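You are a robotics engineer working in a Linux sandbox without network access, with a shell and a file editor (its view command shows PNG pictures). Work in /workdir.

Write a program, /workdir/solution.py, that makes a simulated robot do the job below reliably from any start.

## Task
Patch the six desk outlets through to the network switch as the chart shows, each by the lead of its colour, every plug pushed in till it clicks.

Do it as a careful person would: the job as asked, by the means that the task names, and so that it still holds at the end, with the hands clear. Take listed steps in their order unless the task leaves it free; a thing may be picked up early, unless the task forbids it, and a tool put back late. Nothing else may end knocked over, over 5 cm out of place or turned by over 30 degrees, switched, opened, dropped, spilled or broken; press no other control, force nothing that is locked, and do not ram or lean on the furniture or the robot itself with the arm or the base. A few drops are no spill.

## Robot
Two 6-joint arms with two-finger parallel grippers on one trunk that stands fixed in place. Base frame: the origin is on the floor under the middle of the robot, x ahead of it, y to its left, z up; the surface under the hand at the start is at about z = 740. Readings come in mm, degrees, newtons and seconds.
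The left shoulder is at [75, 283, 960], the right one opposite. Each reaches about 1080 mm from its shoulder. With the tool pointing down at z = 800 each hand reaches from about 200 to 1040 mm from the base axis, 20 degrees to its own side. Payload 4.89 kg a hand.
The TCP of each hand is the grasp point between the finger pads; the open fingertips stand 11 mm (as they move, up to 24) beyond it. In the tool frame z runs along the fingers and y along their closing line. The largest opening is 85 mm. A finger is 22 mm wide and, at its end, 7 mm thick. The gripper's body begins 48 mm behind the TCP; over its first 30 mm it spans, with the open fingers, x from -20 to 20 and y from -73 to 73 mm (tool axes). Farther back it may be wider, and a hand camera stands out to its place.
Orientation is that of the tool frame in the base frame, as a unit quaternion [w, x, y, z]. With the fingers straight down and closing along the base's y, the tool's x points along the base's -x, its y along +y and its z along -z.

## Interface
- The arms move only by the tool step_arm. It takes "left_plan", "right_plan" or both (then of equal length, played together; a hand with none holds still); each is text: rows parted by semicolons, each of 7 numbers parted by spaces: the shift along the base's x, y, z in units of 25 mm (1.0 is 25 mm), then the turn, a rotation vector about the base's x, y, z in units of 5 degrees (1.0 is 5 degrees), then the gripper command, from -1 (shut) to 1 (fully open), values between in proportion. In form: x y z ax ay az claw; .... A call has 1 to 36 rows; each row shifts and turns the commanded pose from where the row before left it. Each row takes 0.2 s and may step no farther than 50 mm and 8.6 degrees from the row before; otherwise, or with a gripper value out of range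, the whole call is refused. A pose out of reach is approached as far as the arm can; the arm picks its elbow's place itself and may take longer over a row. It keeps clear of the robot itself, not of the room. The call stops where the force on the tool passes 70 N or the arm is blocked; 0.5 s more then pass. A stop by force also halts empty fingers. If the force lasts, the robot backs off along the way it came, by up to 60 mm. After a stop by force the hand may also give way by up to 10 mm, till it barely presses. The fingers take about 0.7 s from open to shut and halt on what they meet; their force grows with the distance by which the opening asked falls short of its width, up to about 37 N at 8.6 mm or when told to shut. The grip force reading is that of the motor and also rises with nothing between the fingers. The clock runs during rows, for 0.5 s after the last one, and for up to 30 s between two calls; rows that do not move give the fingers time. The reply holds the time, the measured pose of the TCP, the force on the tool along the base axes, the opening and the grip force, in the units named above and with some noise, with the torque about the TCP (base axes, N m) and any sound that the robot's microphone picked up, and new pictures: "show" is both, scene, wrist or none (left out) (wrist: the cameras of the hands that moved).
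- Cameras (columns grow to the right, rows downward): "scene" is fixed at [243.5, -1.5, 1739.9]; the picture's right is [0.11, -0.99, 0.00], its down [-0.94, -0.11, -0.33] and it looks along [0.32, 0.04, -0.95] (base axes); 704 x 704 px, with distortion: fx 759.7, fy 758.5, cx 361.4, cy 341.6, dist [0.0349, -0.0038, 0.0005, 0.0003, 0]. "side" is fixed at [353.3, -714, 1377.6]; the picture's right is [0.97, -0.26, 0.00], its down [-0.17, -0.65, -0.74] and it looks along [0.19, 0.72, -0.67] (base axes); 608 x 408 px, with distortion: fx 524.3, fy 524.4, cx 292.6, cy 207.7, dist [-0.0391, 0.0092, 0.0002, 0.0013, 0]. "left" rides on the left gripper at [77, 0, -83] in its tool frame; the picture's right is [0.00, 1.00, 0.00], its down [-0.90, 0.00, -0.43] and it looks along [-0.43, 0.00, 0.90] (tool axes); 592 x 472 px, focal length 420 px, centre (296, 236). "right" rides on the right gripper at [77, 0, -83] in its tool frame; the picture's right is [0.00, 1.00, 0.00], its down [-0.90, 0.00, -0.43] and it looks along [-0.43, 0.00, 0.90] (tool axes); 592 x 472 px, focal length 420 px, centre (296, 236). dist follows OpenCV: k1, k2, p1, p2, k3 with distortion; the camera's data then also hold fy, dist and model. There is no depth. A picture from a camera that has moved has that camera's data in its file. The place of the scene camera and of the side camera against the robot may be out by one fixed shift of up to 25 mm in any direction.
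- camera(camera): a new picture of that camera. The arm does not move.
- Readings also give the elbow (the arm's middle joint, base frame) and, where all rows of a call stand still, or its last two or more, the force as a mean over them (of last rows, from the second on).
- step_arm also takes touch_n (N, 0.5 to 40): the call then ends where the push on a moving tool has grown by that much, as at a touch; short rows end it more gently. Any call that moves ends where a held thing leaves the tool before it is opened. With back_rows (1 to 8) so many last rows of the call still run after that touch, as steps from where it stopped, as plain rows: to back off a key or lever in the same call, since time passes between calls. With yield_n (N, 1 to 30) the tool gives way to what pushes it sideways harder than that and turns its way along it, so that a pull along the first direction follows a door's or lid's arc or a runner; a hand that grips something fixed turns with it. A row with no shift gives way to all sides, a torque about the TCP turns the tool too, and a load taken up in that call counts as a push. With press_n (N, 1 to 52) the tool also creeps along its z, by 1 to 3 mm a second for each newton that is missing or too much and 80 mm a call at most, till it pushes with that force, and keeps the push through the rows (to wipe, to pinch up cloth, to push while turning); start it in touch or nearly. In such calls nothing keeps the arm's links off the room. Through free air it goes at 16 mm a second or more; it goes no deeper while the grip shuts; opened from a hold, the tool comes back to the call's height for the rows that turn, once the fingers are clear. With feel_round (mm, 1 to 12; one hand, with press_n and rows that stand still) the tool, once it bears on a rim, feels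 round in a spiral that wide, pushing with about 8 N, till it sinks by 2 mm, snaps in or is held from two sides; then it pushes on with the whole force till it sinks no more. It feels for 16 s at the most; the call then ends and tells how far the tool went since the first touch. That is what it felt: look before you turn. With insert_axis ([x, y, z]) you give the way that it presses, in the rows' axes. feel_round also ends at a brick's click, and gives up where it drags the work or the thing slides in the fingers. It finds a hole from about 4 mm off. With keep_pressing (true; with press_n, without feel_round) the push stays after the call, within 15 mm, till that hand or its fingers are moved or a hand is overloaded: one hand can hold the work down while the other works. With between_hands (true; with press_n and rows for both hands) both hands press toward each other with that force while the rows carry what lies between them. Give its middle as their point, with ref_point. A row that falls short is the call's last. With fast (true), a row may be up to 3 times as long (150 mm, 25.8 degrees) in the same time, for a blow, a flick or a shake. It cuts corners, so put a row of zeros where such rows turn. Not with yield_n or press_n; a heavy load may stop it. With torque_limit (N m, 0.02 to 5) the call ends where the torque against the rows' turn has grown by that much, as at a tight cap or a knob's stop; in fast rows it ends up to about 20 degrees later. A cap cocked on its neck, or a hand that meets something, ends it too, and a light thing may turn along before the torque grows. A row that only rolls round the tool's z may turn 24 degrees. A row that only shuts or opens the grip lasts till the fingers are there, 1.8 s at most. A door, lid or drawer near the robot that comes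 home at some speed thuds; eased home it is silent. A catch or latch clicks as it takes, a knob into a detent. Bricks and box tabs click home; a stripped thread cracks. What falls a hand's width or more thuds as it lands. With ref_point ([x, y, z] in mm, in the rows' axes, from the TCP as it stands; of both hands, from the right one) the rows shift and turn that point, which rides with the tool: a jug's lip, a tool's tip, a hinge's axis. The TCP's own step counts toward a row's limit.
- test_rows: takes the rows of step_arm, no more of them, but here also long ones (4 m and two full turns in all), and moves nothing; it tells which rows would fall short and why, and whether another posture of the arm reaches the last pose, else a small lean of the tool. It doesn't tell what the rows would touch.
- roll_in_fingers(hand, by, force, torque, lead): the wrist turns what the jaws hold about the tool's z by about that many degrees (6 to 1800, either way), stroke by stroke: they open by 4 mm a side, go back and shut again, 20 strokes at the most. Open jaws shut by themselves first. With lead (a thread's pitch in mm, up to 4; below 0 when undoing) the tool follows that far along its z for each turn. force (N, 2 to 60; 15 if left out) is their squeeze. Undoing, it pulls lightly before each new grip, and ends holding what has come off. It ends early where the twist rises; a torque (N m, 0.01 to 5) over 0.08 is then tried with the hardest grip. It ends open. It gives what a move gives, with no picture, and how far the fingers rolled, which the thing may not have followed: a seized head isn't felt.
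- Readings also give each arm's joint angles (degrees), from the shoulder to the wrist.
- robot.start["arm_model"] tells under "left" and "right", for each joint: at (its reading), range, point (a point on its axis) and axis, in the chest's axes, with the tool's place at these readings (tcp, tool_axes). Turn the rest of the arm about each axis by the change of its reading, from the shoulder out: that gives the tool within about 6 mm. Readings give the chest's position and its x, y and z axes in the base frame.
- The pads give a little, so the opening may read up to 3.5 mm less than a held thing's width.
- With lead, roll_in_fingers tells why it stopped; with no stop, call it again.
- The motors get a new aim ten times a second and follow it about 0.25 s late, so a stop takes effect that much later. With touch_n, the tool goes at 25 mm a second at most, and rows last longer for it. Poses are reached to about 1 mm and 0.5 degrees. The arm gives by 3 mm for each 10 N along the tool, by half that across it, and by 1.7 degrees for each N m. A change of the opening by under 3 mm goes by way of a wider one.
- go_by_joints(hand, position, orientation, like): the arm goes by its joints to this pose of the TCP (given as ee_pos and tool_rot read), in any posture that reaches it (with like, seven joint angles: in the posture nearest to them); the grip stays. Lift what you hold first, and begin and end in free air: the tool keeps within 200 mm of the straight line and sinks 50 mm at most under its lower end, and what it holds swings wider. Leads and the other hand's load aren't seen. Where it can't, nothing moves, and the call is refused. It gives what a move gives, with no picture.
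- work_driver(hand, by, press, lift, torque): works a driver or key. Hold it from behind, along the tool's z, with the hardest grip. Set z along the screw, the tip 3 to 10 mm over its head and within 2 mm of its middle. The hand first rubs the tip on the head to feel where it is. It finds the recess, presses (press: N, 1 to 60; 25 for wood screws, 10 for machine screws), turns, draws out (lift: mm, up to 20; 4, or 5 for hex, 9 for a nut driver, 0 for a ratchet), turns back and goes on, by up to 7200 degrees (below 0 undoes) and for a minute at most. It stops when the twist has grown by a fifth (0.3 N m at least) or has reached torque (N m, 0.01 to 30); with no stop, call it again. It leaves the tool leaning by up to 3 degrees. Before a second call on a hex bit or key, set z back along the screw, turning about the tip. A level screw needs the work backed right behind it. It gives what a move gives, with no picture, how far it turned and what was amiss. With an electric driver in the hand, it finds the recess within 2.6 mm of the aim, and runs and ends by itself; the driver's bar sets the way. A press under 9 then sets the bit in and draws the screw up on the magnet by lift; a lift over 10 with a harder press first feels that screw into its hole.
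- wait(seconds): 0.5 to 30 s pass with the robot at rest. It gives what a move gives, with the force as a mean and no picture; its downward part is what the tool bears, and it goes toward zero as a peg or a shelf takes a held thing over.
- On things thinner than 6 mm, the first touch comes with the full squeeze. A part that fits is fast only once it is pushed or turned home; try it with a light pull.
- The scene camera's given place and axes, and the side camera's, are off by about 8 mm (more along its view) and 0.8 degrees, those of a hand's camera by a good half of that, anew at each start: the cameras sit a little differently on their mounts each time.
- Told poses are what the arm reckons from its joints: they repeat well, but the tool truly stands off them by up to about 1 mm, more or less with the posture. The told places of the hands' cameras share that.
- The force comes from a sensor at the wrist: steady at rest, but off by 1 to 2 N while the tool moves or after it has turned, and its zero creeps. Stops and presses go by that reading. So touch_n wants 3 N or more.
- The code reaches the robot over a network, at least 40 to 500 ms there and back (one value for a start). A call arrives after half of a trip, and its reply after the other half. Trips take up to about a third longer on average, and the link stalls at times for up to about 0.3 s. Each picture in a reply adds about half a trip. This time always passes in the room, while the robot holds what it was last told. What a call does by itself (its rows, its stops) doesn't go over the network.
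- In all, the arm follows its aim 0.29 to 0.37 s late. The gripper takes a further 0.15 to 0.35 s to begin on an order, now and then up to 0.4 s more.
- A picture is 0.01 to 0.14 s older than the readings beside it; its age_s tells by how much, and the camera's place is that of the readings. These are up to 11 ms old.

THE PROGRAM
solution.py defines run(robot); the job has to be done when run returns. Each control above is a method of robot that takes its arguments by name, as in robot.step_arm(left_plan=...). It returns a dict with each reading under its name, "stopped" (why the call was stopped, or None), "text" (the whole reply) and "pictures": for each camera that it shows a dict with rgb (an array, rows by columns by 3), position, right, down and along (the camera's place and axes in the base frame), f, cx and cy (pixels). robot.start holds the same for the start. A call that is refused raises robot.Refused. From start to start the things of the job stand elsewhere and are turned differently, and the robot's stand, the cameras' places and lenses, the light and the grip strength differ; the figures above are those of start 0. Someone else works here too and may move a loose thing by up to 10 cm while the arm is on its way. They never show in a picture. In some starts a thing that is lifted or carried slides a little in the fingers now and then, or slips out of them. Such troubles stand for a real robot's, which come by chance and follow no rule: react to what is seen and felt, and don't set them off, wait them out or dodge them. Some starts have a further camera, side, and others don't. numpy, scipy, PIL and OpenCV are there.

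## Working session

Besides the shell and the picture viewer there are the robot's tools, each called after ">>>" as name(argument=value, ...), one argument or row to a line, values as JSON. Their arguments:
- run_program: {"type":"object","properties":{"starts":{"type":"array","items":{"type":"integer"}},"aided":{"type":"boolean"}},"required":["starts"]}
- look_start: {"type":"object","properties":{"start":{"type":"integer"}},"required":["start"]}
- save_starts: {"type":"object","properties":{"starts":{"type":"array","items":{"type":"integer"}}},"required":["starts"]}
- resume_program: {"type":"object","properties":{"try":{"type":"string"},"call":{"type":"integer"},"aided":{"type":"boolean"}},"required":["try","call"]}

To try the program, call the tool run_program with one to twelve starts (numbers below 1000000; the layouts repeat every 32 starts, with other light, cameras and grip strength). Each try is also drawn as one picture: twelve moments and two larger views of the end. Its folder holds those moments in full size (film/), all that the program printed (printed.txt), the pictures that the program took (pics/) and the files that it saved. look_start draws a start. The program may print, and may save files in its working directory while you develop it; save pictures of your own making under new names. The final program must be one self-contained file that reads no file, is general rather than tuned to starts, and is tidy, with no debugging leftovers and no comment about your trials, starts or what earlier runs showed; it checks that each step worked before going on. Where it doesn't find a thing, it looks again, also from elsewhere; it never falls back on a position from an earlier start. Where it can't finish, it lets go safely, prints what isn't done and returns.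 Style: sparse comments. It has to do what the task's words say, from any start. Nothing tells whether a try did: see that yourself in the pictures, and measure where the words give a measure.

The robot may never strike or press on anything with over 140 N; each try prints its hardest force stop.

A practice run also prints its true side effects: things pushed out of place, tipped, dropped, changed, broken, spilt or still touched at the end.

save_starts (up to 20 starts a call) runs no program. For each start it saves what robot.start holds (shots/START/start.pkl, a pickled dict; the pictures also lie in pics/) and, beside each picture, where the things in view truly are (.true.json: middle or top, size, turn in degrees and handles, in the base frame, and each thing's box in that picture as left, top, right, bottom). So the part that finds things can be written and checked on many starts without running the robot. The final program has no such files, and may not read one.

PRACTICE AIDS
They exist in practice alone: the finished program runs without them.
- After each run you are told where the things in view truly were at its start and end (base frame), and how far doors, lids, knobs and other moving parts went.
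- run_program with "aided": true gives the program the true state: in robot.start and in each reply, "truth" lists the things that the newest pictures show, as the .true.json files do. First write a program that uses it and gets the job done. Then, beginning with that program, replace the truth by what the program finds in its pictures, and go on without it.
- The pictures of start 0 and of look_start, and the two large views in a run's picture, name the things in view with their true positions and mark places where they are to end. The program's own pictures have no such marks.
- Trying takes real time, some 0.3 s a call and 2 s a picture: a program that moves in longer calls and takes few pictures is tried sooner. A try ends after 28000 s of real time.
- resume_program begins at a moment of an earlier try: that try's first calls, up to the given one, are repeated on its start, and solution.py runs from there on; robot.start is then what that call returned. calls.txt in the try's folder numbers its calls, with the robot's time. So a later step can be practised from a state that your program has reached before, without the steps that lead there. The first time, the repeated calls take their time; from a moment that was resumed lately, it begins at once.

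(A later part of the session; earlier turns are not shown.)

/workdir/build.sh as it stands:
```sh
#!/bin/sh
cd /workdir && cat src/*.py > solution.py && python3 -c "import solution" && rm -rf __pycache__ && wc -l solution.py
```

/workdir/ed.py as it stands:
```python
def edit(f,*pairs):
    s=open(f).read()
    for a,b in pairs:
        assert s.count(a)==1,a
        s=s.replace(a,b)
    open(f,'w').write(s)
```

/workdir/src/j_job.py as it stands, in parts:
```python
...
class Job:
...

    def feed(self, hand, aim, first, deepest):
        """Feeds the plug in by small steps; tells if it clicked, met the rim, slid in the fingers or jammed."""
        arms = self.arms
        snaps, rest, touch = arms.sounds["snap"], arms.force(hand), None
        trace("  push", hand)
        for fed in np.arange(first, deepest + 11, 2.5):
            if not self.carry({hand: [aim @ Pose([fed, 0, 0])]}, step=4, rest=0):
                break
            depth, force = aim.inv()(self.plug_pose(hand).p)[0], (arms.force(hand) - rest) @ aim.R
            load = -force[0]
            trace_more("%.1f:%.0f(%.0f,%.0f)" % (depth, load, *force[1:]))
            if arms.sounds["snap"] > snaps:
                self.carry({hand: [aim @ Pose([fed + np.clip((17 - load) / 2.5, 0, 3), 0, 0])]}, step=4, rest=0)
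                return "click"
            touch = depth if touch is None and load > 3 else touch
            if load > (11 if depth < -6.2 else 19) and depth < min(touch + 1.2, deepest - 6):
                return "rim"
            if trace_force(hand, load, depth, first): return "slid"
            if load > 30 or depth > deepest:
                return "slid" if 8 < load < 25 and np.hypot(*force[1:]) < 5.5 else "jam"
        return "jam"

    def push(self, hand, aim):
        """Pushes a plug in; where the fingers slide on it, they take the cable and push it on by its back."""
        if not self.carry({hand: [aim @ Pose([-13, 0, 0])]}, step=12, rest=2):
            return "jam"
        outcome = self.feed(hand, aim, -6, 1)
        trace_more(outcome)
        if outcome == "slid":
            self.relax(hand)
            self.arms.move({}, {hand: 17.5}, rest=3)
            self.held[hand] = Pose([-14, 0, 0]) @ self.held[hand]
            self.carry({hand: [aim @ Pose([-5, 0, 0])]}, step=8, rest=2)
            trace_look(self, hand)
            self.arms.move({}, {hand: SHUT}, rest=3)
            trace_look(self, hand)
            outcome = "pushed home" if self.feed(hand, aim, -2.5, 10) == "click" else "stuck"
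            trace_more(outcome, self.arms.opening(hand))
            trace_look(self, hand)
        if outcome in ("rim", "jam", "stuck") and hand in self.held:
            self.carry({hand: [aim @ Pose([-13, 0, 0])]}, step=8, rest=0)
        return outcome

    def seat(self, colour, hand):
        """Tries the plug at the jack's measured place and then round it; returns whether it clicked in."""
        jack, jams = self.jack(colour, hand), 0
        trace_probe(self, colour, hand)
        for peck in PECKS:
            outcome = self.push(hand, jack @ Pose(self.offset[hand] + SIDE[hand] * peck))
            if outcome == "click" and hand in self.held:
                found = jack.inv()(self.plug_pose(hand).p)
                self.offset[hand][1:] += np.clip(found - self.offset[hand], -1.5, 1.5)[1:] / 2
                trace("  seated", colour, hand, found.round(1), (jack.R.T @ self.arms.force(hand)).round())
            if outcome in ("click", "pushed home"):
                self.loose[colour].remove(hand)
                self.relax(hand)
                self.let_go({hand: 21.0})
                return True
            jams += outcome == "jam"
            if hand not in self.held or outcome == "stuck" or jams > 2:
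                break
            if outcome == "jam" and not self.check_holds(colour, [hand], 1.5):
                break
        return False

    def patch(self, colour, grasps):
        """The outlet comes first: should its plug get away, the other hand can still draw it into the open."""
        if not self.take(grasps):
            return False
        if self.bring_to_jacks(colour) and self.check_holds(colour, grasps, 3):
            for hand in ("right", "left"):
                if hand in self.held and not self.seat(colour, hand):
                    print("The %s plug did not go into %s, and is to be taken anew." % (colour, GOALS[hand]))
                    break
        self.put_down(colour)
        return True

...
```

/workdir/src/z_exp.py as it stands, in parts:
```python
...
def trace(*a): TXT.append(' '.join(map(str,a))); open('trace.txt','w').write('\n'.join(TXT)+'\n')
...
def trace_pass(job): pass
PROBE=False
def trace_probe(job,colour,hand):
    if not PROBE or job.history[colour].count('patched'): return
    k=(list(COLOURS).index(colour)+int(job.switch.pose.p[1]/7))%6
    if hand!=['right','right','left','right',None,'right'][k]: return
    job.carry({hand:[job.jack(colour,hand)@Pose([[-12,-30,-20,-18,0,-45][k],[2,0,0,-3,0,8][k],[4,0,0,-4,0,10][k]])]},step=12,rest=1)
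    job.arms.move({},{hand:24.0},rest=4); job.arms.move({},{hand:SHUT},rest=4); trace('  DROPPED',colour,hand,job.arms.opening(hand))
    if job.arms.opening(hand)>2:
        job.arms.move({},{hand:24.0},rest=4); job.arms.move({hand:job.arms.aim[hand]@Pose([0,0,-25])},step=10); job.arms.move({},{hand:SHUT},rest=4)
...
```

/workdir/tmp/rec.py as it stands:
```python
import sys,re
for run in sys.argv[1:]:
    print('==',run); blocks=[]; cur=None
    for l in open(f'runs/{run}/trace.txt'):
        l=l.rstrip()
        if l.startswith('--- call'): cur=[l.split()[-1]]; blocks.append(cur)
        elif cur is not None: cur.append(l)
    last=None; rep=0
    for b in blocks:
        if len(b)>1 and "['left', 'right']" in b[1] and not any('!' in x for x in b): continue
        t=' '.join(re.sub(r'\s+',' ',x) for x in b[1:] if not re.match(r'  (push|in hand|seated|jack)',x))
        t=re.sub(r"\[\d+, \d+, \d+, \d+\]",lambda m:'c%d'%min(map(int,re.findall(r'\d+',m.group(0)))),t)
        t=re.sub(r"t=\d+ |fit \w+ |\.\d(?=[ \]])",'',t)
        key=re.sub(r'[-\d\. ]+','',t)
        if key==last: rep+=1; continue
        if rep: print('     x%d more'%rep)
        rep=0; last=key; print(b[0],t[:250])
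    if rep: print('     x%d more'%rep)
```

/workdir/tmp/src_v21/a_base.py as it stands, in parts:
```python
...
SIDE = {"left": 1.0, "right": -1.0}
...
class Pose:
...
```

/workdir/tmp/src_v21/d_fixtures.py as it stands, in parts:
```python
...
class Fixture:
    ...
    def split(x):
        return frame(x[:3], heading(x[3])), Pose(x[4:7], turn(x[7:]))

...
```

>>> run_program(
  starts=[160,165,166,183,172,177],
)

```text
start 160: the program ran to its end; ended at 580 s after 316 calls; force stops 0; side effects: none; picture: runs/039_start160/film.png
truly, at the start (base frame, mm): patch lead middle [685.0, -77.0, 743.0]; patch plug middle [692.0, 188.0, 745.0], turned 178.0 degrees; patch plug middle [677.0, -342.0, 745.0], turned -2.0 degrees; patch lead middle [447.0, -77.0, 743.0]; patch plug middle [458.0, 188.0, 745.0], turned 178.0 degrees; patch plug middle [439.0, -342.0, 745.0], turned -2.0 degrees; patch lead middle [671.0, 7.0, 743.0]; patch plug middle [681.0, 272.0, 745.0], turned 178.0 degrees; patch plug middle [663.0, -258.0, 745.0], turned -2.0 degrees; patch lead middle [565.0, 21.0, 744.0]; patch plug middle [596.0, 279.0, 745.0], turned 179.0 degrees; patch plug middle [450.0, -206.0, 750.0], turned -47.0 degrees; patch lead middle [608.0, -57.0, 743.0]; patch plug middle [621.0, 208.0, 745.0], turned 176.0 degrees; patch plug middle [588.0, -321.0, 745.0], turned -4.0 degrees; patch lead middle [527.0, -34.0, 743.0]
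truly, at the end (base frame, mm): patch lead middle [639.0, 41.0, 786.0]; patch plug middle [734.0, -97.0, 787.0], turned -90.0 degrees; patch plug middle [697.0, 165.0, 787.0], turned 87.0 degrees; patch lead middle [656.0, 49.0, 795.0]; patch plug middle [697.0, 216.0, 787.0], turned 90.0 degrees; patch plug middle [734.0, -132.0, 787.0], turned -90.0 degrees; patch lead middle [632.0, -32.0, 785.0]; patch plug middle [697.0, 86.0, 787.0], turned 93.0 degrees; patch plug middle [734.0, -167.0, 787.0], turned -90.0 degrees; patch lead middle [652.0, -29.0, 800.0]; patch plug middle [697.0, 139.0, 787.0], turned 87.0 degrees; patch plug middle [734.0, -202.0, 787.0], turned -89.0 degrees; patch lead middle [634.0, -95.0, 786.0]; patch plug middle [734.0, -237.0, 787.0], turned -90.0 degrees; patch plug middle [697.0, 34.0, 787.0], turned 91.0 degrees; patch lead middle [662.0, -75.0, 809.0]
All six leads are patched, and every plug has clicked in.

start 165: the program ran to its end; ended at 828 s after 384 calls; force stops 0; side effects: none; picture: runs/039_start165/film.png
truly, at the start (base frame, mm): patch lead middle [724.0, -74.0, 744.0]; patch plug middle [758.0, 189.0, 745.0], turned 173.0 degrees; patch plug middle [674.0, -333.0, 746.0], turned -21.0 degrees; patch lead middle [521.0, -148.0, 743.0]; patch plug middle [523.0, 117.0, 745.0], turned 180.0 degrees; patch plug middle [521.0, -413.0, 745.0], turned 0.0 degrees; patch lead middle [792.0, -72.0, 743.0]; patch plug middle [823.0, 190.0, 745.0], turned -180.0 degrees; patch plug middle [739.0, -330.0, 745.0], turned -9.0 degrees; patch lead middle [775.0, -199.0, 744.0]; patch plug middle [775.0, 66.0, 745.0], turned 178.0 degrees; patch plug middle [782.0, -464.0, 745.0], turned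 0.0 degrees; patch lead middle [702.0, -172.0, 743.0]; patch plug middle [711.0, 93.0, 745.0], turned 178.0 degrees; patch plug middle [693.0, -436.0, 745.0], turned -4.0 degrees; patch lead middle [624.0, -199.0, 743.0]
truly, at the end (base frame, mm): patch lead middle [742.0, -61.0, 786.0]; patch plug middle [833.0, -197.0, 787.0], turned -90.0 degrees; patch plug middle [797.0, 65.0, 787.0], turned 87.0 degrees; patch lead middle [756.0, -50.0, 795.0]; patch plug middle [797.0, 116.0, 787.0], turned 90.0 degrees; patch plug middle [834.0, -232.0, 787.0], turned -90.0 degrees; patch lead middle [738.0, -138.0, 790.0]; patch plug middle [833.0, -267.0, 787.0], turned -90.0 degrees; patch plug middle [797.0, -14.0, 787.0], turned 94.0 degrees; patch lead middle [751.0, -131.0, 801.0]; patch plug middle [833.0, -302.0, 787.0], turned -89.0 degrees; patch plug middle [797.0, 39.0, 787.0], turned 87.0 degrees; patch lead middle [734.0, -195.0, 786.0]; patch plug middle [834.0, -337.0, 787.0], turned -90.0 degrees; patch plug middle [797.0, -66.0, 787.0], turned 91.0 degrees; patch lead middle [762.0, -175.0, 808.0]
All six leads are patched, and every plug has clicked in.

start 166: the program ran to its end; ended at 535 s after 303 calls; force stops 0; side effects: none; picture: runs/039_start166/film.png
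truly, at the start (base frame, mm): patch lead middle [605.0, 32.0, 743.0]; patch plug middle [628.0, 296.0, 745.0], turned 175.0 degrees; patch plug middle [582.0, -232.0, 745.0], turned -5.0 degrees; patch lead middle [423.0, -79.0, 743.0]; patch plug middle [440.0, 186.0, 745.0], turned 176.0 degrees; patch plug middle [407.0, -343.0, 745.0], turned -4.0 degrees; patch lead middle [670.0, 32.0, 744.0]; patch plug middle [688.0, 295.0, 745.0], turned -177.0 degrees; patch plug middle [641.0, -230.0, 745.0], turned -3.0 degrees; patch lead middle [555.0, -21.0, 743.0]; patch plug middle [553.0, 244.0, 745.0], turned -180.0 degrees; patch plug middle [558.0, -286.0, 745.0], turned 0.0 degrees; patch lead middle [665.0, -42.0, 743.0]; patch plug middle [654.0, 222.0, 745.0], turned -175.0 degrees; patch plug middle [652.0, -307.0, 745.0], turned -6.0 degrees; patch lead middle [511.0, -42.0, 743.0]
truly, at the end (base frame, mm): patch lead middle [631.0, 40.0, 784.0]; patch plug middle [697.0, 165.0, 787.0], turned 88.0 degrees; patch plug middle [733.0, -97.0, 787.0], turned -90.0 degrees; patch lead middle [662.0, 48.0, 795.0]; patch plug middle [697.0, 216.0, 787.0], turned 90.0 degrees; patch plug middle [733.0, -132.0, 787.0], turned -90.0 degrees; patch lead middle [630.0, -31.0, 786.0]; patch plug middle [697.0, 85.0, 787.0], turned 94.0 degrees; patch plug middle [733.0, -167.0, 787.0], turned -90.0 degrees; patch lead middle [649.0, -28.0, 800.0]; patch plug middle [697.0, 139.0, 787.0], turned 86.0 degrees; patch plug middle [733.0, -202.0, 787.0], turned -90.0 degrees; patch lead middle [630.0, -95.0, 789.0]; patch plug middle [733.0, -237.0, 787.0], turned -90.0 degrees; patch plug middle [697.0, 34.0, 787.0], turned 90.0 degrees; patch lead middle [660.0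, -76.0, 809.0]
All six leads are patched, and every plug has clicked in.

start 183: the program ran to its end; ended at 707 s after 396 calls; force stops 0; side effects: none; picture: runs/039_start183/film.png
truly, at the start (base frame, mm): patch lead middle [783.0, -138.0, 745.0]; patch plug middle [895.0, -135.0, 748.0], turned 5.0 degrees; patch plug middle [717.0, -358.0, 747.0], turned -7.0 degrees; patch lead middle [552.0, 20.0, 743.0]; patch plug middle [551.0, 285.0, 745.0], turned -180.0 degrees; patch plug middle [553.0, -245.0, 745.0], turned 0.0 degrees; patch lead middle [768.0, -3.0, 743.0]; patch plug middle [777.0, 261.0, 745.0], turned 179.0 degrees; patch plug middle [760.0, -268.0, 745.0], turned -2.0 degrees; patch lead middle [658.0, -23.0, 743.0]; patch plug middle [670.0, 241.0, 745.0], turned 177.0 degrees; patch plug middle [646.0, -288.0, 745.0], turned -3.0 degrees; patch lead middle [714.0, 27.0, 743.0]; patch plug middle [718.0, 292.0, 745.0], turned -179.0 degrees; patch plug middle [678.0, -234.0, 745.0], turned -14.0 degrees; patch lead middle [521.0, -98.0, 743.0]
truly, at the end (base frame, mm): patch lead middle [736.0, 42.0, 790.0]; patch plug middle [834.0, -97.0, 787.0], turned -89.0 degrees; patch plug middle [797.0, 165.0, 787.0], turned 85.0 degrees; patch lead middle [757.0, 41.0, 801.0]; patch plug middle [833.0, -132.0, 787.0], turned -89.0 degrees; patch plug middle [797.0, 216.0, 788.0], turned 90.0 degrees; patch lead middle [734.0, -38.0, 789.0]; patch plug middle [833.0, -167.0, 787.0], turned -90.0 degrees; patch plug middle [797.0, 85.0, 787.0], turned 94.0 degrees; patch lead middle [751.0, -30.0, 802.0]; patch plug middle [797.0, 139.0, 787.0], turned 87.0 degrees; patch plug middle [834.0, -202.0, 787.0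], turned -89.0 degrees; patch lead middle [734.0, -101.0, 789.0]; patch plug middle [797.0, 34.0, 787.0], turned 90.0 degrees; patch plug middle [833.0, -238.0, 787.0], turned -90.0 degrees; patch lead middle [763.0, -82.0, 810.0]
The lead slipped out of the left hand.
The purple plug sits badly in the left hand, and is to be taken anew.
All six leads are patched, and every plug has clicked in.

start 172: the program ran to its end; ended at 668 s after 340 calls; force stops 0; side effects: none; picture: runs/039_start172/film.png
truly, at the start (base frame, mm): patch lead middle [537.0, -42.0, 743.0]; patch plug middle [581.0, 219.0, 745.0], turned 173.0 degrees; patch plug middle [488.0, -302.0, 745.0], turned -11.0 degrees; patch lead middle [508.0, 93.0, 744.0]; patch plug middle [539.0, 355.0, 745.0], turned 172.0 degrees; patch plug middle [444.0, -161.0, 746.0], turned -23.0 degrees; patch lead middle [682.0, -1.0, 743.0]; patch plug middle [685.0, 264.0, 745.0], turned 180.0 degrees; patch plug middle [681.0, -266.0, 745.0], turned -1.0 degrees; patch lead middle [557.0, -29.0, 744.0]; patch plug middle [531.0, 235.0, 745.0], turned -172.0 degrees; patch plug middle [565.0, -294.0, 745.0], turned 0.0 degrees; patch lead middle [607.0, 49.0, 743.0]; patch plug middle [589.0, 313.0, 745.0], turned -176.0 degrees; patch plug middle [624.0, -215.0, 745.0], turned 4.0 degrees; patch lead middle [484.0, 10.0, 745.0]
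truly, at the end (base frame, mm): patch lead middle [632.0, 88.0, 790.0]; patch plug middle [733.0, -47.0, 787.0], turned -89.0 degrees; patch plug middle [697.0, 214.0, 787.0], turned 89.0 degrees; patch lead middle [661.0, 98.0, 795.0]; patch plug middle [697.0, 266.0, 787.0], turned 90.0 degrees; patch plug middle [733.0, -82.0, 787.0], turned -89.0 degrees; patch lead middle [632.0, 12.0, 790.0]; patch plug middle [733.0, -117.0, 787.0], turned -90.0 degrees; patch plug middle [697.0, 135.0, 787.0], turned 93.0 degrees; patch lead middle [647.0, 20.0, 802.0]; patch plug middle [697.0, 189.0, 787.0], turned 87.0 degrees; patch plug middle [733.0, -153.0, 787.0], turned -89.0 degrees; patch lead middle [632.0, -51.0, 790.0]; patch plug middle [697.0, 84.0, 787.0], turned 90.0 degrees; patch plug middle [733.0, -187.0, 787.0], turned -91.0 degrees; patch lead middle [660.0, -33.0, 814.0]
All six leads are patched, and every plug has clicked in.

start 177: the program ran to its end; ended at 673 s after 339 calls; force stops 0; side effects: none; picture: runs/039_start177/film.png
truly, at the start (base frame, mm): patch lead middle [631.0, -38.0, 743.0]; patch plug middle [631.0, 227.0, 745.0], turned -180.0 degrees; patch plug middle [631.0, -303.0, 745.0], turned 0.0 degrees; patch lead middle [485.0, -72.0, 743.0]; patch plug middle [491.0, 194.0, 745.0], turned 179.0 degrees; patch plug middle [481.0, -336.0, 745.0], turned -1.0 degrees; patch lead middle [728.0, -28.0, 743.0]; patch plug middle [740.0, 237.0, 745.0], turned 178.0 degrees; patch plug middle [716.0, -293.0, 745.0], turned -3.0 degrees; patch lead middle [588.0, -93.0, 743.0]; patch plug middle [598.0, 172.0, 745.0], turned 178.0 degrees; patch plug middle [578.0, -358.0, 745.0], turned -1.0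 degrees; patch lead middle [689.0, -99.0, 743.0]; patch plug middle [732.0, 162.0, 750.0], turned 172.0 degrees; patch plug middle [642.0, -360.0, 745.0], turned -10.0 degrees; patch lead middle [513.0, 1.0, 744.0]
truly, at the end (base frame, mm): patch lead middle [684.0, 37.0, 788.0]; patch plug middle [747.0, 165.0, 787.0], turned 88.0 degrees; patch plug middle [784.0, -97.0, 787.0], turned -89.0 degrees; patch lead middle [711.0, 41.0, 804.0]; patch plug middle [783.0, -132.0, 787.0], turned -91.0 degrees; patch plug middle [747.0, 216.0, 787.0], turned 90.0 degrees; patch lead middle [687.0, -40.0, 791.0]; patch plug middle [784.0, -167.0, 787.0], turned -90.0 degrees; patch plug middle [747.0, 85.0, 787.0], turned 93.0 degrees; patch lead middle [700.0, -32.0, 802.0]; patch plug middle [783.0, -203.0, 787.0], turned -89.0 degrees; patch plug middle [747.0, 138.0, 787.0], turned 88.0 degrees; patch lead middle [680.0, -96.0, 789.0]; patch plug middle [783.0, -238.0, 787.0], turned -90.0 degrees; patch plug middle [747.0, 34.0, 787.0], turned 91.0 degrees; patch lead middle [711.0, -82.0, 809.0]
All six leads are patched, and every plug has clicked in.
```

```bash
cd /workdir && cp solution.py tmp/final_039.py && sed -i "s/^PROBE=False/PROBE=True/; s/hand!=\['right','right','left','right',None,'right'\]/hand!=['right','left','left','right',None,None]/" src/z_exp.py && ./build.sh
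```

```text
1408 solution.py
```

>>> run_program(
  starts=[130,133,139,150],
)

```text
start 130: the program ran to its end; ended at 1606 s after 885 calls; force stops 0; side effects: none; picture: runs/040_start130/film.png
truly, at the start (base frame, mm): patch lead middle [645.0, 30.0, 744.0]; patch plug middle [604.0, 291.0, 745.0], turned -162.0 degrees; patch plug middle [687.0, -230.0, 746.0], turned 16.0 degrees; patch lead middle [446.0, -98.0, 744.0]; patch plug middle [425.0, 166.0, 745.0], turned -175.0 degrees; patch plug middle [468.0, -362.0, 746.0], turned 6.0 degrees; patch lead middle [662.0, -91.0, 743.0]; patch plug middle [658.0, 173.0, 745.0], turned -179.0 degrees; patch plug middle [667.0, -356.0, 745.0], turned 1.0 degrees; patch lead middle [565.0, -6.0, 743.0]; patch plug middle [572.0, 259.0, 745.0], turned 179.0 degrees; patch plug middle [559.0, -271.0, 745.0], turned -1.0 degrees; patch lead middle [603.0, -83.0, 745.0]; patch plug middle [688.0, 165.0, 746.0], turned 153.0 degrees; patch plug middle [564.0, -343.0, 745.0], turned -5.0 degrees; patch lead middle [487.0, -64.0, 743.0]
truly, at the end (base frame, mm): patch lead middle [634.0, 43.0, 789.0]; patch plug middle [733.0, -97.0, 787.0], turned -90.0 degrees; patch plug middle [697.0, 165.0, 787.0], turned 87.0 degrees; patch lead middle [560.0, -47.0, 790.0]; patch plug middle [444.0, 152.0, 745.0], turned 2.0 degrees; patch plug middle [733.0, -132.0, 787.0], turned -89.0 degrees; patch lead middle [628.0, -39.0, 793.0]; patch plug middle [734.0, -167.0, 787.0], turned -89.0 degrees; patch plug middle [671.0, 133.0, 745.0], turned -63.0 degrees; patch lead middle [658.0, -29.0, 805.0]; patch plug middle [697.0, 139.0, 787.0], turned 88.0 degrees; patch plug middle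 [733.0, -202.0, 787.0], turned -89.0 degrees; patch lead middle [664.0, -100.0, 829.0]; patch plug middle [697.0, 34.0, 787.0], turned 90.0 degrees; patch plug middle [734.0, -237.0, 787.0], turned -90.0 degrees; patch lead middle [651.0, -85.0, 811.0]
The lead slipped out of the left hand.
The yellow plug did not go into the switch, and is to be taken anew.
The lead slipped out of the left hand.
The green plug did not go into the switch, and is to be taken anew.
The lead slipped out of the right hand.
The blue plug did not go into its outlet, and is to be taken anew.
The lead slipped out of the right hand.
The orange plug did not go into its outlet, and is to be taken anew.
END t=1606 {'snap': 10, 'pop': 0} {'yellow': {'left'}, 'green': {'left'}}

start 133: the program ran to its end; ended at 1653 s after 773 calls; force stops 0; side effects: none; picture: runs/040_start133/film.png
truly, at the start (base frame, mm): patch lead middle [724.0, -74.0, 744.0]; patch plug middle [758.0, 189.0, 745.0], turned 173.0 degrees; patch plug middle [674.0, -333.0, 746.0], turned -21.0 degrees; patch lead middle [521.0, -148.0, 743.0]; patch plug middle [523.0, 117.0, 745.0], turned 180.0 degrees; patch plug middle [521.0, -413.0, 745.0], turned 0.0 degrees; patch lead middle [792.0, -72.0, 743.0]; patch plug middle [823.0, 190.0, 745.0], turned -180.0 degrees; patch plug middle [739.0, -330.0, 745.0], turned -9.0 degrees; patch lead middle [775.0, -199.0, 744.0]; patch plug middle [775.0, 66.0, 745.0], turned 178.0 degrees; patch plug middle [782.0, -464.0, 745.0], turned 0.0 degrees; patch lead middle [702.0, -172.0, 743.0]; patch plug middle [711.0, 93.0, 745.0], turned 178.0 degrees; patch plug middle [693.0, -436.0, 745.0], turned -4.0 degrees; patch lead middle [624.0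, -199.0, 743.0]
truly, at the end (base frame, mm): patch lead middle [686.0, -112.0, 783.0]; patch plug middle [834.0, -197.0, 787.0], turned -90.0 degrees; patch plug middle [585.0, 28.0, 748.0], turned 145.0 degrees; patch lead middle [660.0, -110.0, 778.0]; patch plug middle [567.0, 77.0, 750.0], turned 157.0 degrees; patch plug middle [833.0, -232.0, 787.0], turned -89.0 degrees; patch lead middle [730.0, -135.0, 799.0]; patch plug middle [797.0, -14.0, 787.0], turned 91.0 degrees; patch plug middle [833.0, -267.0, 787.0], turned -89.0 degrees; patch lead middle [689.0, -203.0, 802.0]; patch plug middle [834.0, -302.0, 787.0], turned -90.0 degrees; patch plug middle [541.0, -19.0, 745.0], turned 28.0 degrees; patch lead middle [726.0, -198.0, 805.0]; patch plug middle [834.0, -337.0, 787.0], turned -90.0 degrees; patch plug middle [797.0, -66.0, 787.0], turned 90.0 degrees; patch lead middle [780.0, -174.0, 832.0]
The lead slipped out of the right hand.
The red plug did not go into its outlet, and is to be taken anew.
The lead slipped out of the right hand.
The green plug did not go into its outlet, and is to be taken anew.
The lead slipped out of the left hand.
The blue plug did not go into the switch, and is to be taken anew.
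The lead slipped out of the left hand.
The purple plug did not go into the switch, and is to be taken anew.
END t=1653 {'snap': 10, 'pop': 0} {'red': {'left'}, 'yellow': {'left'}, 'blue': {'left'}, 'purple': {'left'}}

start 139: the program ran to its end; ended at 1645 s after 876 calls; force stops 0; side effects: none; picture: runs/040_start139/film.png
truly, at the start (base frame, mm): patch lead middle [653.0, -50.0, 743.0]; patch plug middle [631.0, 214.0, 745.0], turned -175.0 degrees; patch plug middle [675.0, -314.0, 745.0], turned 5.0 degrees; patch lead middle [462.0, -36.0, 743.0]; patch plug middle [516.0, 224.0, 745.0], turned 168.0 degrees; patch plug middle [408.0, -295.0, 745.0], turned -12.0 degrees; patch lead middle [696.0, 63.0, 743.0]; patch plug middle [693.0, 328.0, 745.0], turned -179.0 degrees; patch plug middle [700.0, -202.0, 745.0], turned 1.0 degrees; patch lead middle [610.0, -10.0, 743.0]; patch plug middle [596.0, 254.0, 745.0], turned -177.0 degrees; patch plug middle [624.0, -275.0, 745.0], turned 3.0 degrees; patch lead middle [666.0, 9.0, 743.0]; patch plug middle [645.0, 273.0, 745.0], turned -176.0 degrees; patch plug middle [686.0, -255.0, 745.0], turned 4.0 degrees; patch lead middle [576.0, 1.0, 743.0]
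truly, at the end (base frame, mm): patch lead middle [627.0, 73.0, 783.0]; patch plug middle [783.0, -47.0, 787.0], turned -90.0 degrees; patch plug middle [466.0, 243.0, 747.0], turned 104.0 degrees; patch lead middle [712.0, 90.0, 796.0]; patch plug middle [783.0, -82.0, 787.0], turned -90.0 degrees; patch plug middle [747.0, 266.0, 787.0], turned 90.0 degrees; patch lead middle [684.0, 8.0, 792.0]; patch plug middle [783.0, -117.0, 787.0], turned -89.0 degrees; patch plug middle [747.0, 135.0, 787.0], turned 94.0 degrees; patch lead middle [694.0, 20.0, 802.0]; patch plug middle [783.0, -151.0, 787.0], turned -91.0 degrees; patch plug middle [747.0, 189.0, 787.0], turned 87.0 degrees; patch lead middle [692.0, -21.0, 813.0]; patch plug middle [783.0, -187.0, 787.0], turned -89.0 degrees; patch plug middle [708.0, 201.0, 746.0], turned -32.0 degrees; patch lead middle [716.0, -33.0, 819.0]
The lead slipped out of the left hand.
The red plug did not go into the switch, and is to be taken anew.
The lead slipped out of the right hand.
The yellow plug did not go into its outlet, and is to be taken anew.
The lead slipped out of the left hand.
The orange plug did not go into the switch, and is to be taken anew.
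The lead slipped out of the right hand.
The purple plug did not go into its outlet, and is to be taken anew.
END t=1645 {'snap': 10, 'pop': 0} {'red': {'left'}, 'orange': {'left'}}

start 150: the program ran to its end; ended at 1666 s after 790 calls; force stops 0; side effects: none; picture: runs/040_start150/film.png
truly, at the start (base frame, mm): patch lead middle [726.0, -133.0, 743.0]; patch plug middle [690.0, 124.0, 745.0], turned 175.0 degrees; patch plug middle [755.0, -391.0, 745.0], turned 2.0 degrees; patch lead middle [536.0, -52.0, 744.0]; patch plug middle [541.0, 213.0, 745.0], turned -174.0 degrees; patch plug middle [552.0, -313.0, 745.0], turned 14.0 degrees; patch lead middle [795.0, -126.0, 743.0]; patch plug middle [795.0, 139.0, 745.0], turned -180.0 degrees; patch plug middle [796.0, -391.0, 745.0], turned 0.0 degrees; patch lead middle [668.0, -95.0, 743.0]; patch plug middle [652.0, 169.0, 745.0], turned -177.0 degrees; patch plug middle [684.0, -360.0, 745.0], turned 3.0 degrees; patch lead middle [711.0, -73.0, 744.0]; patch plug middle [714.0, 191.0, 745.0], turned -178.0 degrees; patch plug middle [714.0, -337.0, 745.0], turned 5.0 degrees; patch lead middle [550.0, -153.0, 743.0]
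truly, at the end (base frame, mm): patch lead middle [735.0, -9.0, 787.0]; patch plug middle [834.0, -147.0, 787.0], turned -90.0 degrees; patch plug middle [797.0, 114.0, 787.0], turned 89.0 degrees; patch lead middle [756.0, -9.0, 797.0]; patch plug middle [834.0, -182.0, 787.0], turned -90.0 degrees; patch plug middle [797.0, 166.0, 787.0], turned 90.0 degrees; patch lead middle [683.0, -107.0, 786.0]; patch plug middle [834.0, -217.0, 787.0], turned -92.0 degrees; patch plug middle [524.0, 64.0, 748.0], turned 30.0 degrees; patch lead middle [735.0, -107.0, 804.0]; patch plug middle [833.0, -252.0, 787.0], turned -90.0 degrees; patch plug middle [763.0, 115.0, 745.0], turned -26.0 degrees; patch lead middle [737.0, -145.0, 789.0]; patch plug middle [797.0, -16.0, 787.0], turned 90.0 degrees; patch plug middle [833.0, -287.0, 787.0], turned -91.0 degrees; patch lead middle [767.0, -133.0, 818.0]
The lead slipped out of the right hand.
The yellow plug did not go into its outlet, and is to be taken anew.
The lead slipped out of the left hand.
The green plug did not go into the switch, and is to be taken anew.
The lead slipped out of the left hand.
The blue plug did not go into the switch, and is to be taken anew.
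The lead slipped out of the right hand.
The purple plug did not go into its outlet, and is to be taken anew.
END t=1666 {'snap': 10, 'pop': 0} {'green': {'left'}, 'blue': {'left'}}
```

```bash
cd /workdir && cp tmp/final_039.py solution.py; python3 tmp/rec.py 040_start130 040_start133 040_start150 | sed -E 's/! test [0-9]+ (left|right) hand would fall short: rows? [^(]*\(row [0-9]+: /!T \1 /; s/\(1 is at the shoulder\); //; s/no clear posture reaches( the)?//' | cut -c1-210 | awk '/^==/{n=0} n++<17'
```

```text
== 040_start130
104 yellow ['left'] y334  [635 265 745 56 0 5. ] c9  relay left [635. 266. 745.] back 0 q 2 z 764 27 0  at [ 0 -0 0]  shut [(13.7, 37.9)]
     x2 more
169 yellow ['left']  [444 158 745 94 -3. 3] c10  relay left [444. 158. 745.] back 0 q 2 z 764 27 0  at [ 0 -0 -0]  shut [(13.7, 37.9)]
188 yellow ['left'] y520  [444 158 745 94. -4 3] c10  relay left [444. 158. 745.] back 0 q 2 z 764 27 0  at [-0 -0 0]  shut [(13.7, 37.4)]
     x1 more
226 yellow ['left']  [443 158 745 94 -2 3] c10  relay left [444. 158. 745.] back 0 q 2 z 764 27 0  at [ 0. -0 0]  shut [(13.7, 37.8)]
245 yellow ['left'] y520  [444. 158 745 94 -4 3] c11  relay left [444. 158. 745.] back 0 q 2 z 764 27 0  at [-0 -0 -0]  shut [(13.7, 37.4)]
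321 green ['left'] y524 g490  [672 130 745 44 1 -2. ] c11
     x1 more
362 green ['left'] g260  [673 130 744 44. -0. -0] c11
374 green ['left'] y524 g492  [673 130 745. 44 0 -0] c11
     x1 more
415 green ['left'] g254  [672 130 745 44 -0 0] c12
431 green ['left'] y524 g490  [672 130 745 44 0 -0] c12
714 yellow ['left'] y484 g506  [390 148. 745 127 -0. 1] c8  relay left [391. 148. 745.] back 0 q 2 z 764 27 0  at [-0 0 0]  shut [(13.7, 37.5)]
     x8 more
== 040_start133
46 red ['left', 'right']  [444 135 746 91 1 0] c16  !T right joint 3 at its end short by 16 mm and 2 degrees;   [ 839 -131 745 -31 4 -1] c19  patch grasp r
154 green ['left', 'right'] buried  [824. 196 745 90 -0 -0] c15  [ 738. -336 744 -98 1 0] c15  relay left [824. 197. 745.] back 0 q 0 z 764 27 0  at [-0 -0 0. ]  shut [(13.7, 35.8)]  ! call 173 None []  ! call 
214 green ['left', 'right'] g558  [548 136 743 96 -0 -0] c20  [ 859 -273 776 -43 9 15] c30  relay left [548. 136. 745.] back 0 q 0 z 764 27 0  at [-0 0 -0]  shut [(13.7, 35.7)]  ! call 233 None []  ! call 234 N
340 blue ['left'] b242
354 blue ['left'] b518  [747 73 744 58 4 -1] c60  relay left [748. 74. 745.] back 0 q 2 z 770 27 0  ! call 367 stopped in row 5 (left hand): the force on the tool changed by as much as was asked; the commanded 
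371 blue ['left'] b254
     x4 more
497 purple ['left', 'right'] b254  [596 71 744 95 0. -1. ] c15  [ 650. -469 745. -83 3 2] c35  patch grasp left 27 True  relay left [597. 71. 745.] back 0 q 0 z 764 27 0  at [ 0. -0 -0]  shut [(13.7, 35.7)]  ! 
562 purple ['left'] b256 p266  [727 55 747 82 18 -24] c68  relay left [728. 55. 748.] back 0 q 2 z 772 27 0  ! call 583 stopped in row 7 (left hand): the force on the tool changed by as much as was asked; the c
587 purple ['left'] b264 p296  [728 53 748. 80 20 -23] c58  relay left [729. 54. 748.] back 0 q 2 z 772 27 0  at [-0. -0 2]  shut [(4.1, 35.8)]
612 purple ['left'] b512 p522  [732 47 747. 66 15 23] c23
622 purple ['left'] b258 p284  [732 48. 747 66 14 23] c23  relay left [732. 48. 748.] back 0 q 2 z 771 27 0  ! call 643 stopped in row 7 (left hand): the force on the tool changed by as much as was asked; the c
647 purple ['left'] b494 p524  [732 48 746 67 12 22] c23
     x2 more
685 blue ['left'] b492 p526  [726 87 745 67 1 4] c16  relay left [727. 87. 745.] back 0 q 2 z 770 27 0  ! call 698 stopped in row 7 (left hand): the force on the tool changed by as much as was asked; the comman
702 blue ['left'] b514 p522  [726 87 745 67 1 4] c23  relay left [727. 88. 745.] back 0 q 2 z 770 27 0  ! call 715 stopped in row 7 (left hand): the force on the tool changed by as much as was asked; the comman
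== 040_start150
235 green ['left'] g498  [760 89. 746. 45 2 -8] c11  [ 639 -470 757 15 12 17] c486 3 478  relay left [761. 89. 745.] back 0 q 2 z 768 23 0  at [ 0 -0. 0]  shut [(13.6, 27.7)]
260 green ['left'] g484  [586 27 748 87 -5 -15] c16  [ 632. -469 764 29 12 23. ] c671 3 670  [ 698 -579 752 -67 27 -21] c330 2 327  relay left [586. 28. 749.] back 0 q 2 z 767 27 0  at [0 0 0]  shut [(14.1, 27.
     x1 more
322 green ['left'] g496  [586 30. 748 89 -5 -14] c16  [ 643. -470 757 13 11 26] c510 3 500  relay left [587. 30. 748.] back 0 q 2 z 766 27 0  at [ 0 -0. -0]  shut [(14.1, 27.3)]
     x1 more
384 green ['left'] g504  [584 29 748 89 -5 -15] c16  relay left [585. 30. 749.] back 0 q 2 z 767 27 0  at [-0 0 0]  shut [(15.2, 27.3)]
     x1 more
503 blue ['left'] g512 b260  [774 126 745 51 -0 -2] c50
     x6 more
758 green ['left'] b482  [486 49 748. 135 1 0] c10  relay left [486. 49. 747.] back 0 q 3 z 766 25 0  at [0 0 0]  shut [(10.9, 27.6)]
790 END {'snap': 10, 'pop': 0} {'green': {'left'}, 'blue': {'left'}}
```

```bash
cd /workdir && python3 - <<'E'
import glob,re,collections
for hand in ('left','right'):
    C=collections.Counter(); ex=[]; n=0
    for d in sorted(glob.glob('runs/0[234]*_start*')):
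        if d[5:8] in('036',) or int(d[5:8])<24: continue
        try: L=open(d+'/trace.txt').read().splitlines()
        except Exception: continue
        n+=1; seq=''
        for l in L+['---']:
            if l.startswith('  push '+hand):
                w=[x for x in l.split()[2:] if x.isalpha()]; seq+=w[0][0] if w else '?'
            elif l.startswith('---') and seq:
                C[seq]+=1
                if hand=='left' and seq not in('c','rc'): ex.append((d[5:],seq))
                seq=''
    print(hand,n,dict(C),ex)
E
grep -h "push left" runs/040_start1{30,33,39,50}/trace.txt | sed -E 's/\([^)]*\)//g' | head -24
```

```text
left 63 {'c': 350, 'rrjrrrrrrrrrrrrrr': 1, 'rc': 5, 'rrc': 1, 'rrrrrrrrjrrjrrrrr': 1, 'rrrrrrrrrrrrrrrrr': 1, 'rrrrjrjrrrrrrrrrr': 1} [('026_start47', 'rrjrrrrrrrrrrrrrr'), ('027_start54', 'rrc'), ('029_start83', 'rrrrrrrrjrrjrrrrr'), ('030_start66', 'rrrrrrrrrrrrrrrrr'), ('030_start66', 'rrrrjrjrrrrrrrrrr')]
right 63 {'c': 300, 'sp': 21, 'rrc': 10, 'rrs?': 1, 'rrrrrrrrc': 1, 'rc': 15, 'rs?': 3, 'j': 2, 'rrjjj': 1} []
  push left -7.1:4 -6.5:8 -5.4:12 -2.4:13 click
  push left -7.5:5 -6.6:9 -5.3:13 -2.3:13 click
  push left -7.0:4 -6.0:9 -4.6:13 -2.1:13 -0.6:14 click
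  push left -7.0:6 -6.4:9 -4.9:12 -4.1:16 -0.7:14 click
  push left -7.1:4 -6.2:7 -4.7:12 -3.7:16 -0.4:12 click
  push left -6.8:4 -6.2:9 -4.9:13 -1.9:12 click
  push left -6.7:3 -5.6:8 -4.3:13 -1.8:12 -0.1:14 click
  push left -6.6:4 -5.8:9 -4.8:13 -2.6:13 -0.5:15 click
  push left -6.7:4 -5.7:8 -4.5:11 -3.9:15 -0.4:12 click
  push left -6.2:3 -5.2:5 -4.0:10 -3.2:15 -0.4:14 click
  push left -7.0:2 -5.6:6 -4.4:10 -3.2:15 0.0:12 click
  push left -6.9:6 -5.9:10 -4.3:14 -3.3:17 -0.0:14 click
  push left -7.0:3 -6.1:6 -4.8:11 -3.5:16 -0.4:12 click
  push left -7.1:4 -6.4:8 -5.0:12 -3.9:16 -0.6:16 click
  push left -6.7:4 -6.0:8 -4.5:12 -3.6:17 -0.3:13 click
  push left -6.7:2 -5.5:7 -4.0:12 -3.2:16 0.2:13 click
```

```bash
cd /workdir && for r in 026_start47 029_start83 030_start66; do echo "== $r"; grep -B3 -A2 -m2 -E "push left.* rim" runs/$r/trace.txt | grep -vE "^--$" | cut -c1-120 | head -6; done; python3 - <<'E'
from ed import edit
edit('src/j_job.py',
('''    def feed(self, hand, aim, first, deepest):
        """Feeds the plug in by small steps; tells if it clicked, met the rim, slid in the fingers or jammed."""
''','''    def feed(self, hand, aim, first, deepest, trial=False):
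        """Feeds the plug in by small steps; tells if it clicked, met the rim, slid in the fingers or jammed.

        A trial ends before the click, as soon as the plug has entered."""
'''),
('''                return "rim"
''','''                return "rim"
            if trial and load > 6 and depth > touch + 1.2:
                return "entered"
'''),
("    def push(self, hand, aim):","    def push(self, hand, aim, trial):"),
("outcome = self.feed(hand, aim, -6, 1)","outcome = self.feed(hand, aim, -6, 1, trial)"),
('if outcome in ("rim", "jam", "stuck") and hand in self.held:','if outcome not in ("click", "pushed home") and hand in self.held:'),
('''    def seat(self, colour, hand):
        """Tries the plug at the jack's measured place and then round it; returns whether it clicked in."""
''','''    def seat(self, colour, hand, trial):
        """Tries the plug at the jack's measured place and then round it; returns whether it went in."""
'''),
('''self.offset[hand] + SIDE[hand] * peck))
''','''self.offset[hand] + SIDE[hand] * peck), trial)
            if outcome == "entered" and hand in self.held:
                self.held[hand] = Pose(SIDE[hand] * peck) @ self.held[hand]
                return True
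'''),
('''        """The outlet comes first: should its plug get away, the other hand can still draw it into the open."""
''','''        """Tries the switch end before the outlet end is seated, since a lead is easily taken anew only while free."""
'''),
('''            for hand in ("right", "left"):
                if hand in self.held and not self.seat(colour, hand):
''','''            for hand, trial in [("left", True)] * (len(grasps) == 2) + [("right", False), ("left", False)]:
                if hand in self.loose[colour] and not (hand in self.held and self.seat(colour, hand, trial)):
'''),
("trace_probe(self, colour, hand)","trace_probe(self, colour, hand, trial)"),
)
edit('src/z_exp.py',("def trace_probe(job,colour,hand):\n    if not PROBE or","def trace_probe(job,colour,hand,trial):\n    if not PROBE or (hand=='left' and not trial) or"),("PROBE=True","PROBE=False"))
E
./build.sh
```

```text
== 026_start47
  shut [(13.5, 39.0), (13.5, 38.7)]
  in hand [ 0.7  0.5  0.8 -8.5 -0. ] 41
  in hand [ 0.1 -0.5  0.7 -2.8 -0.1] 24
  push left -8.9:9 -8.5:13 rim
  push left -9.2:10 -8.9:15 rim
  push left -8.7:8 -7.4:12 -7.1:16 -6.0:22 -5.3:27 -4.6:31 jam
== 029_start83
  shut [(13.7, 33.0), (13.7, 33.0)]
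  in hand [-0.4  0.  -0.4 -4.3 -1.1] 38
  in hand [  0.9   0.1   0.4 -13.4  -0.3] 38
  push left -9.1:9 -8.9:15 rim
  push left -9.8:9 -9.1:15 rim
  push left -8.6:8 -8.1:13 rim
== 030_start66
  shut [(13.7, 38.2), (13.7, 38.6)]
  in hand [ 0.2  0.9  0.6 -4.5 -0.1] 49
  in hand [ 0.8  0.5  1.3 -6.5  0.5] 64
  push left -9.1:7 -8.7:9 -7.9:15 rim
  push left -10.1:11 -9.5:16 rim
  push left -8.9:7 -8.1:11 rim
1415 solution.py
```

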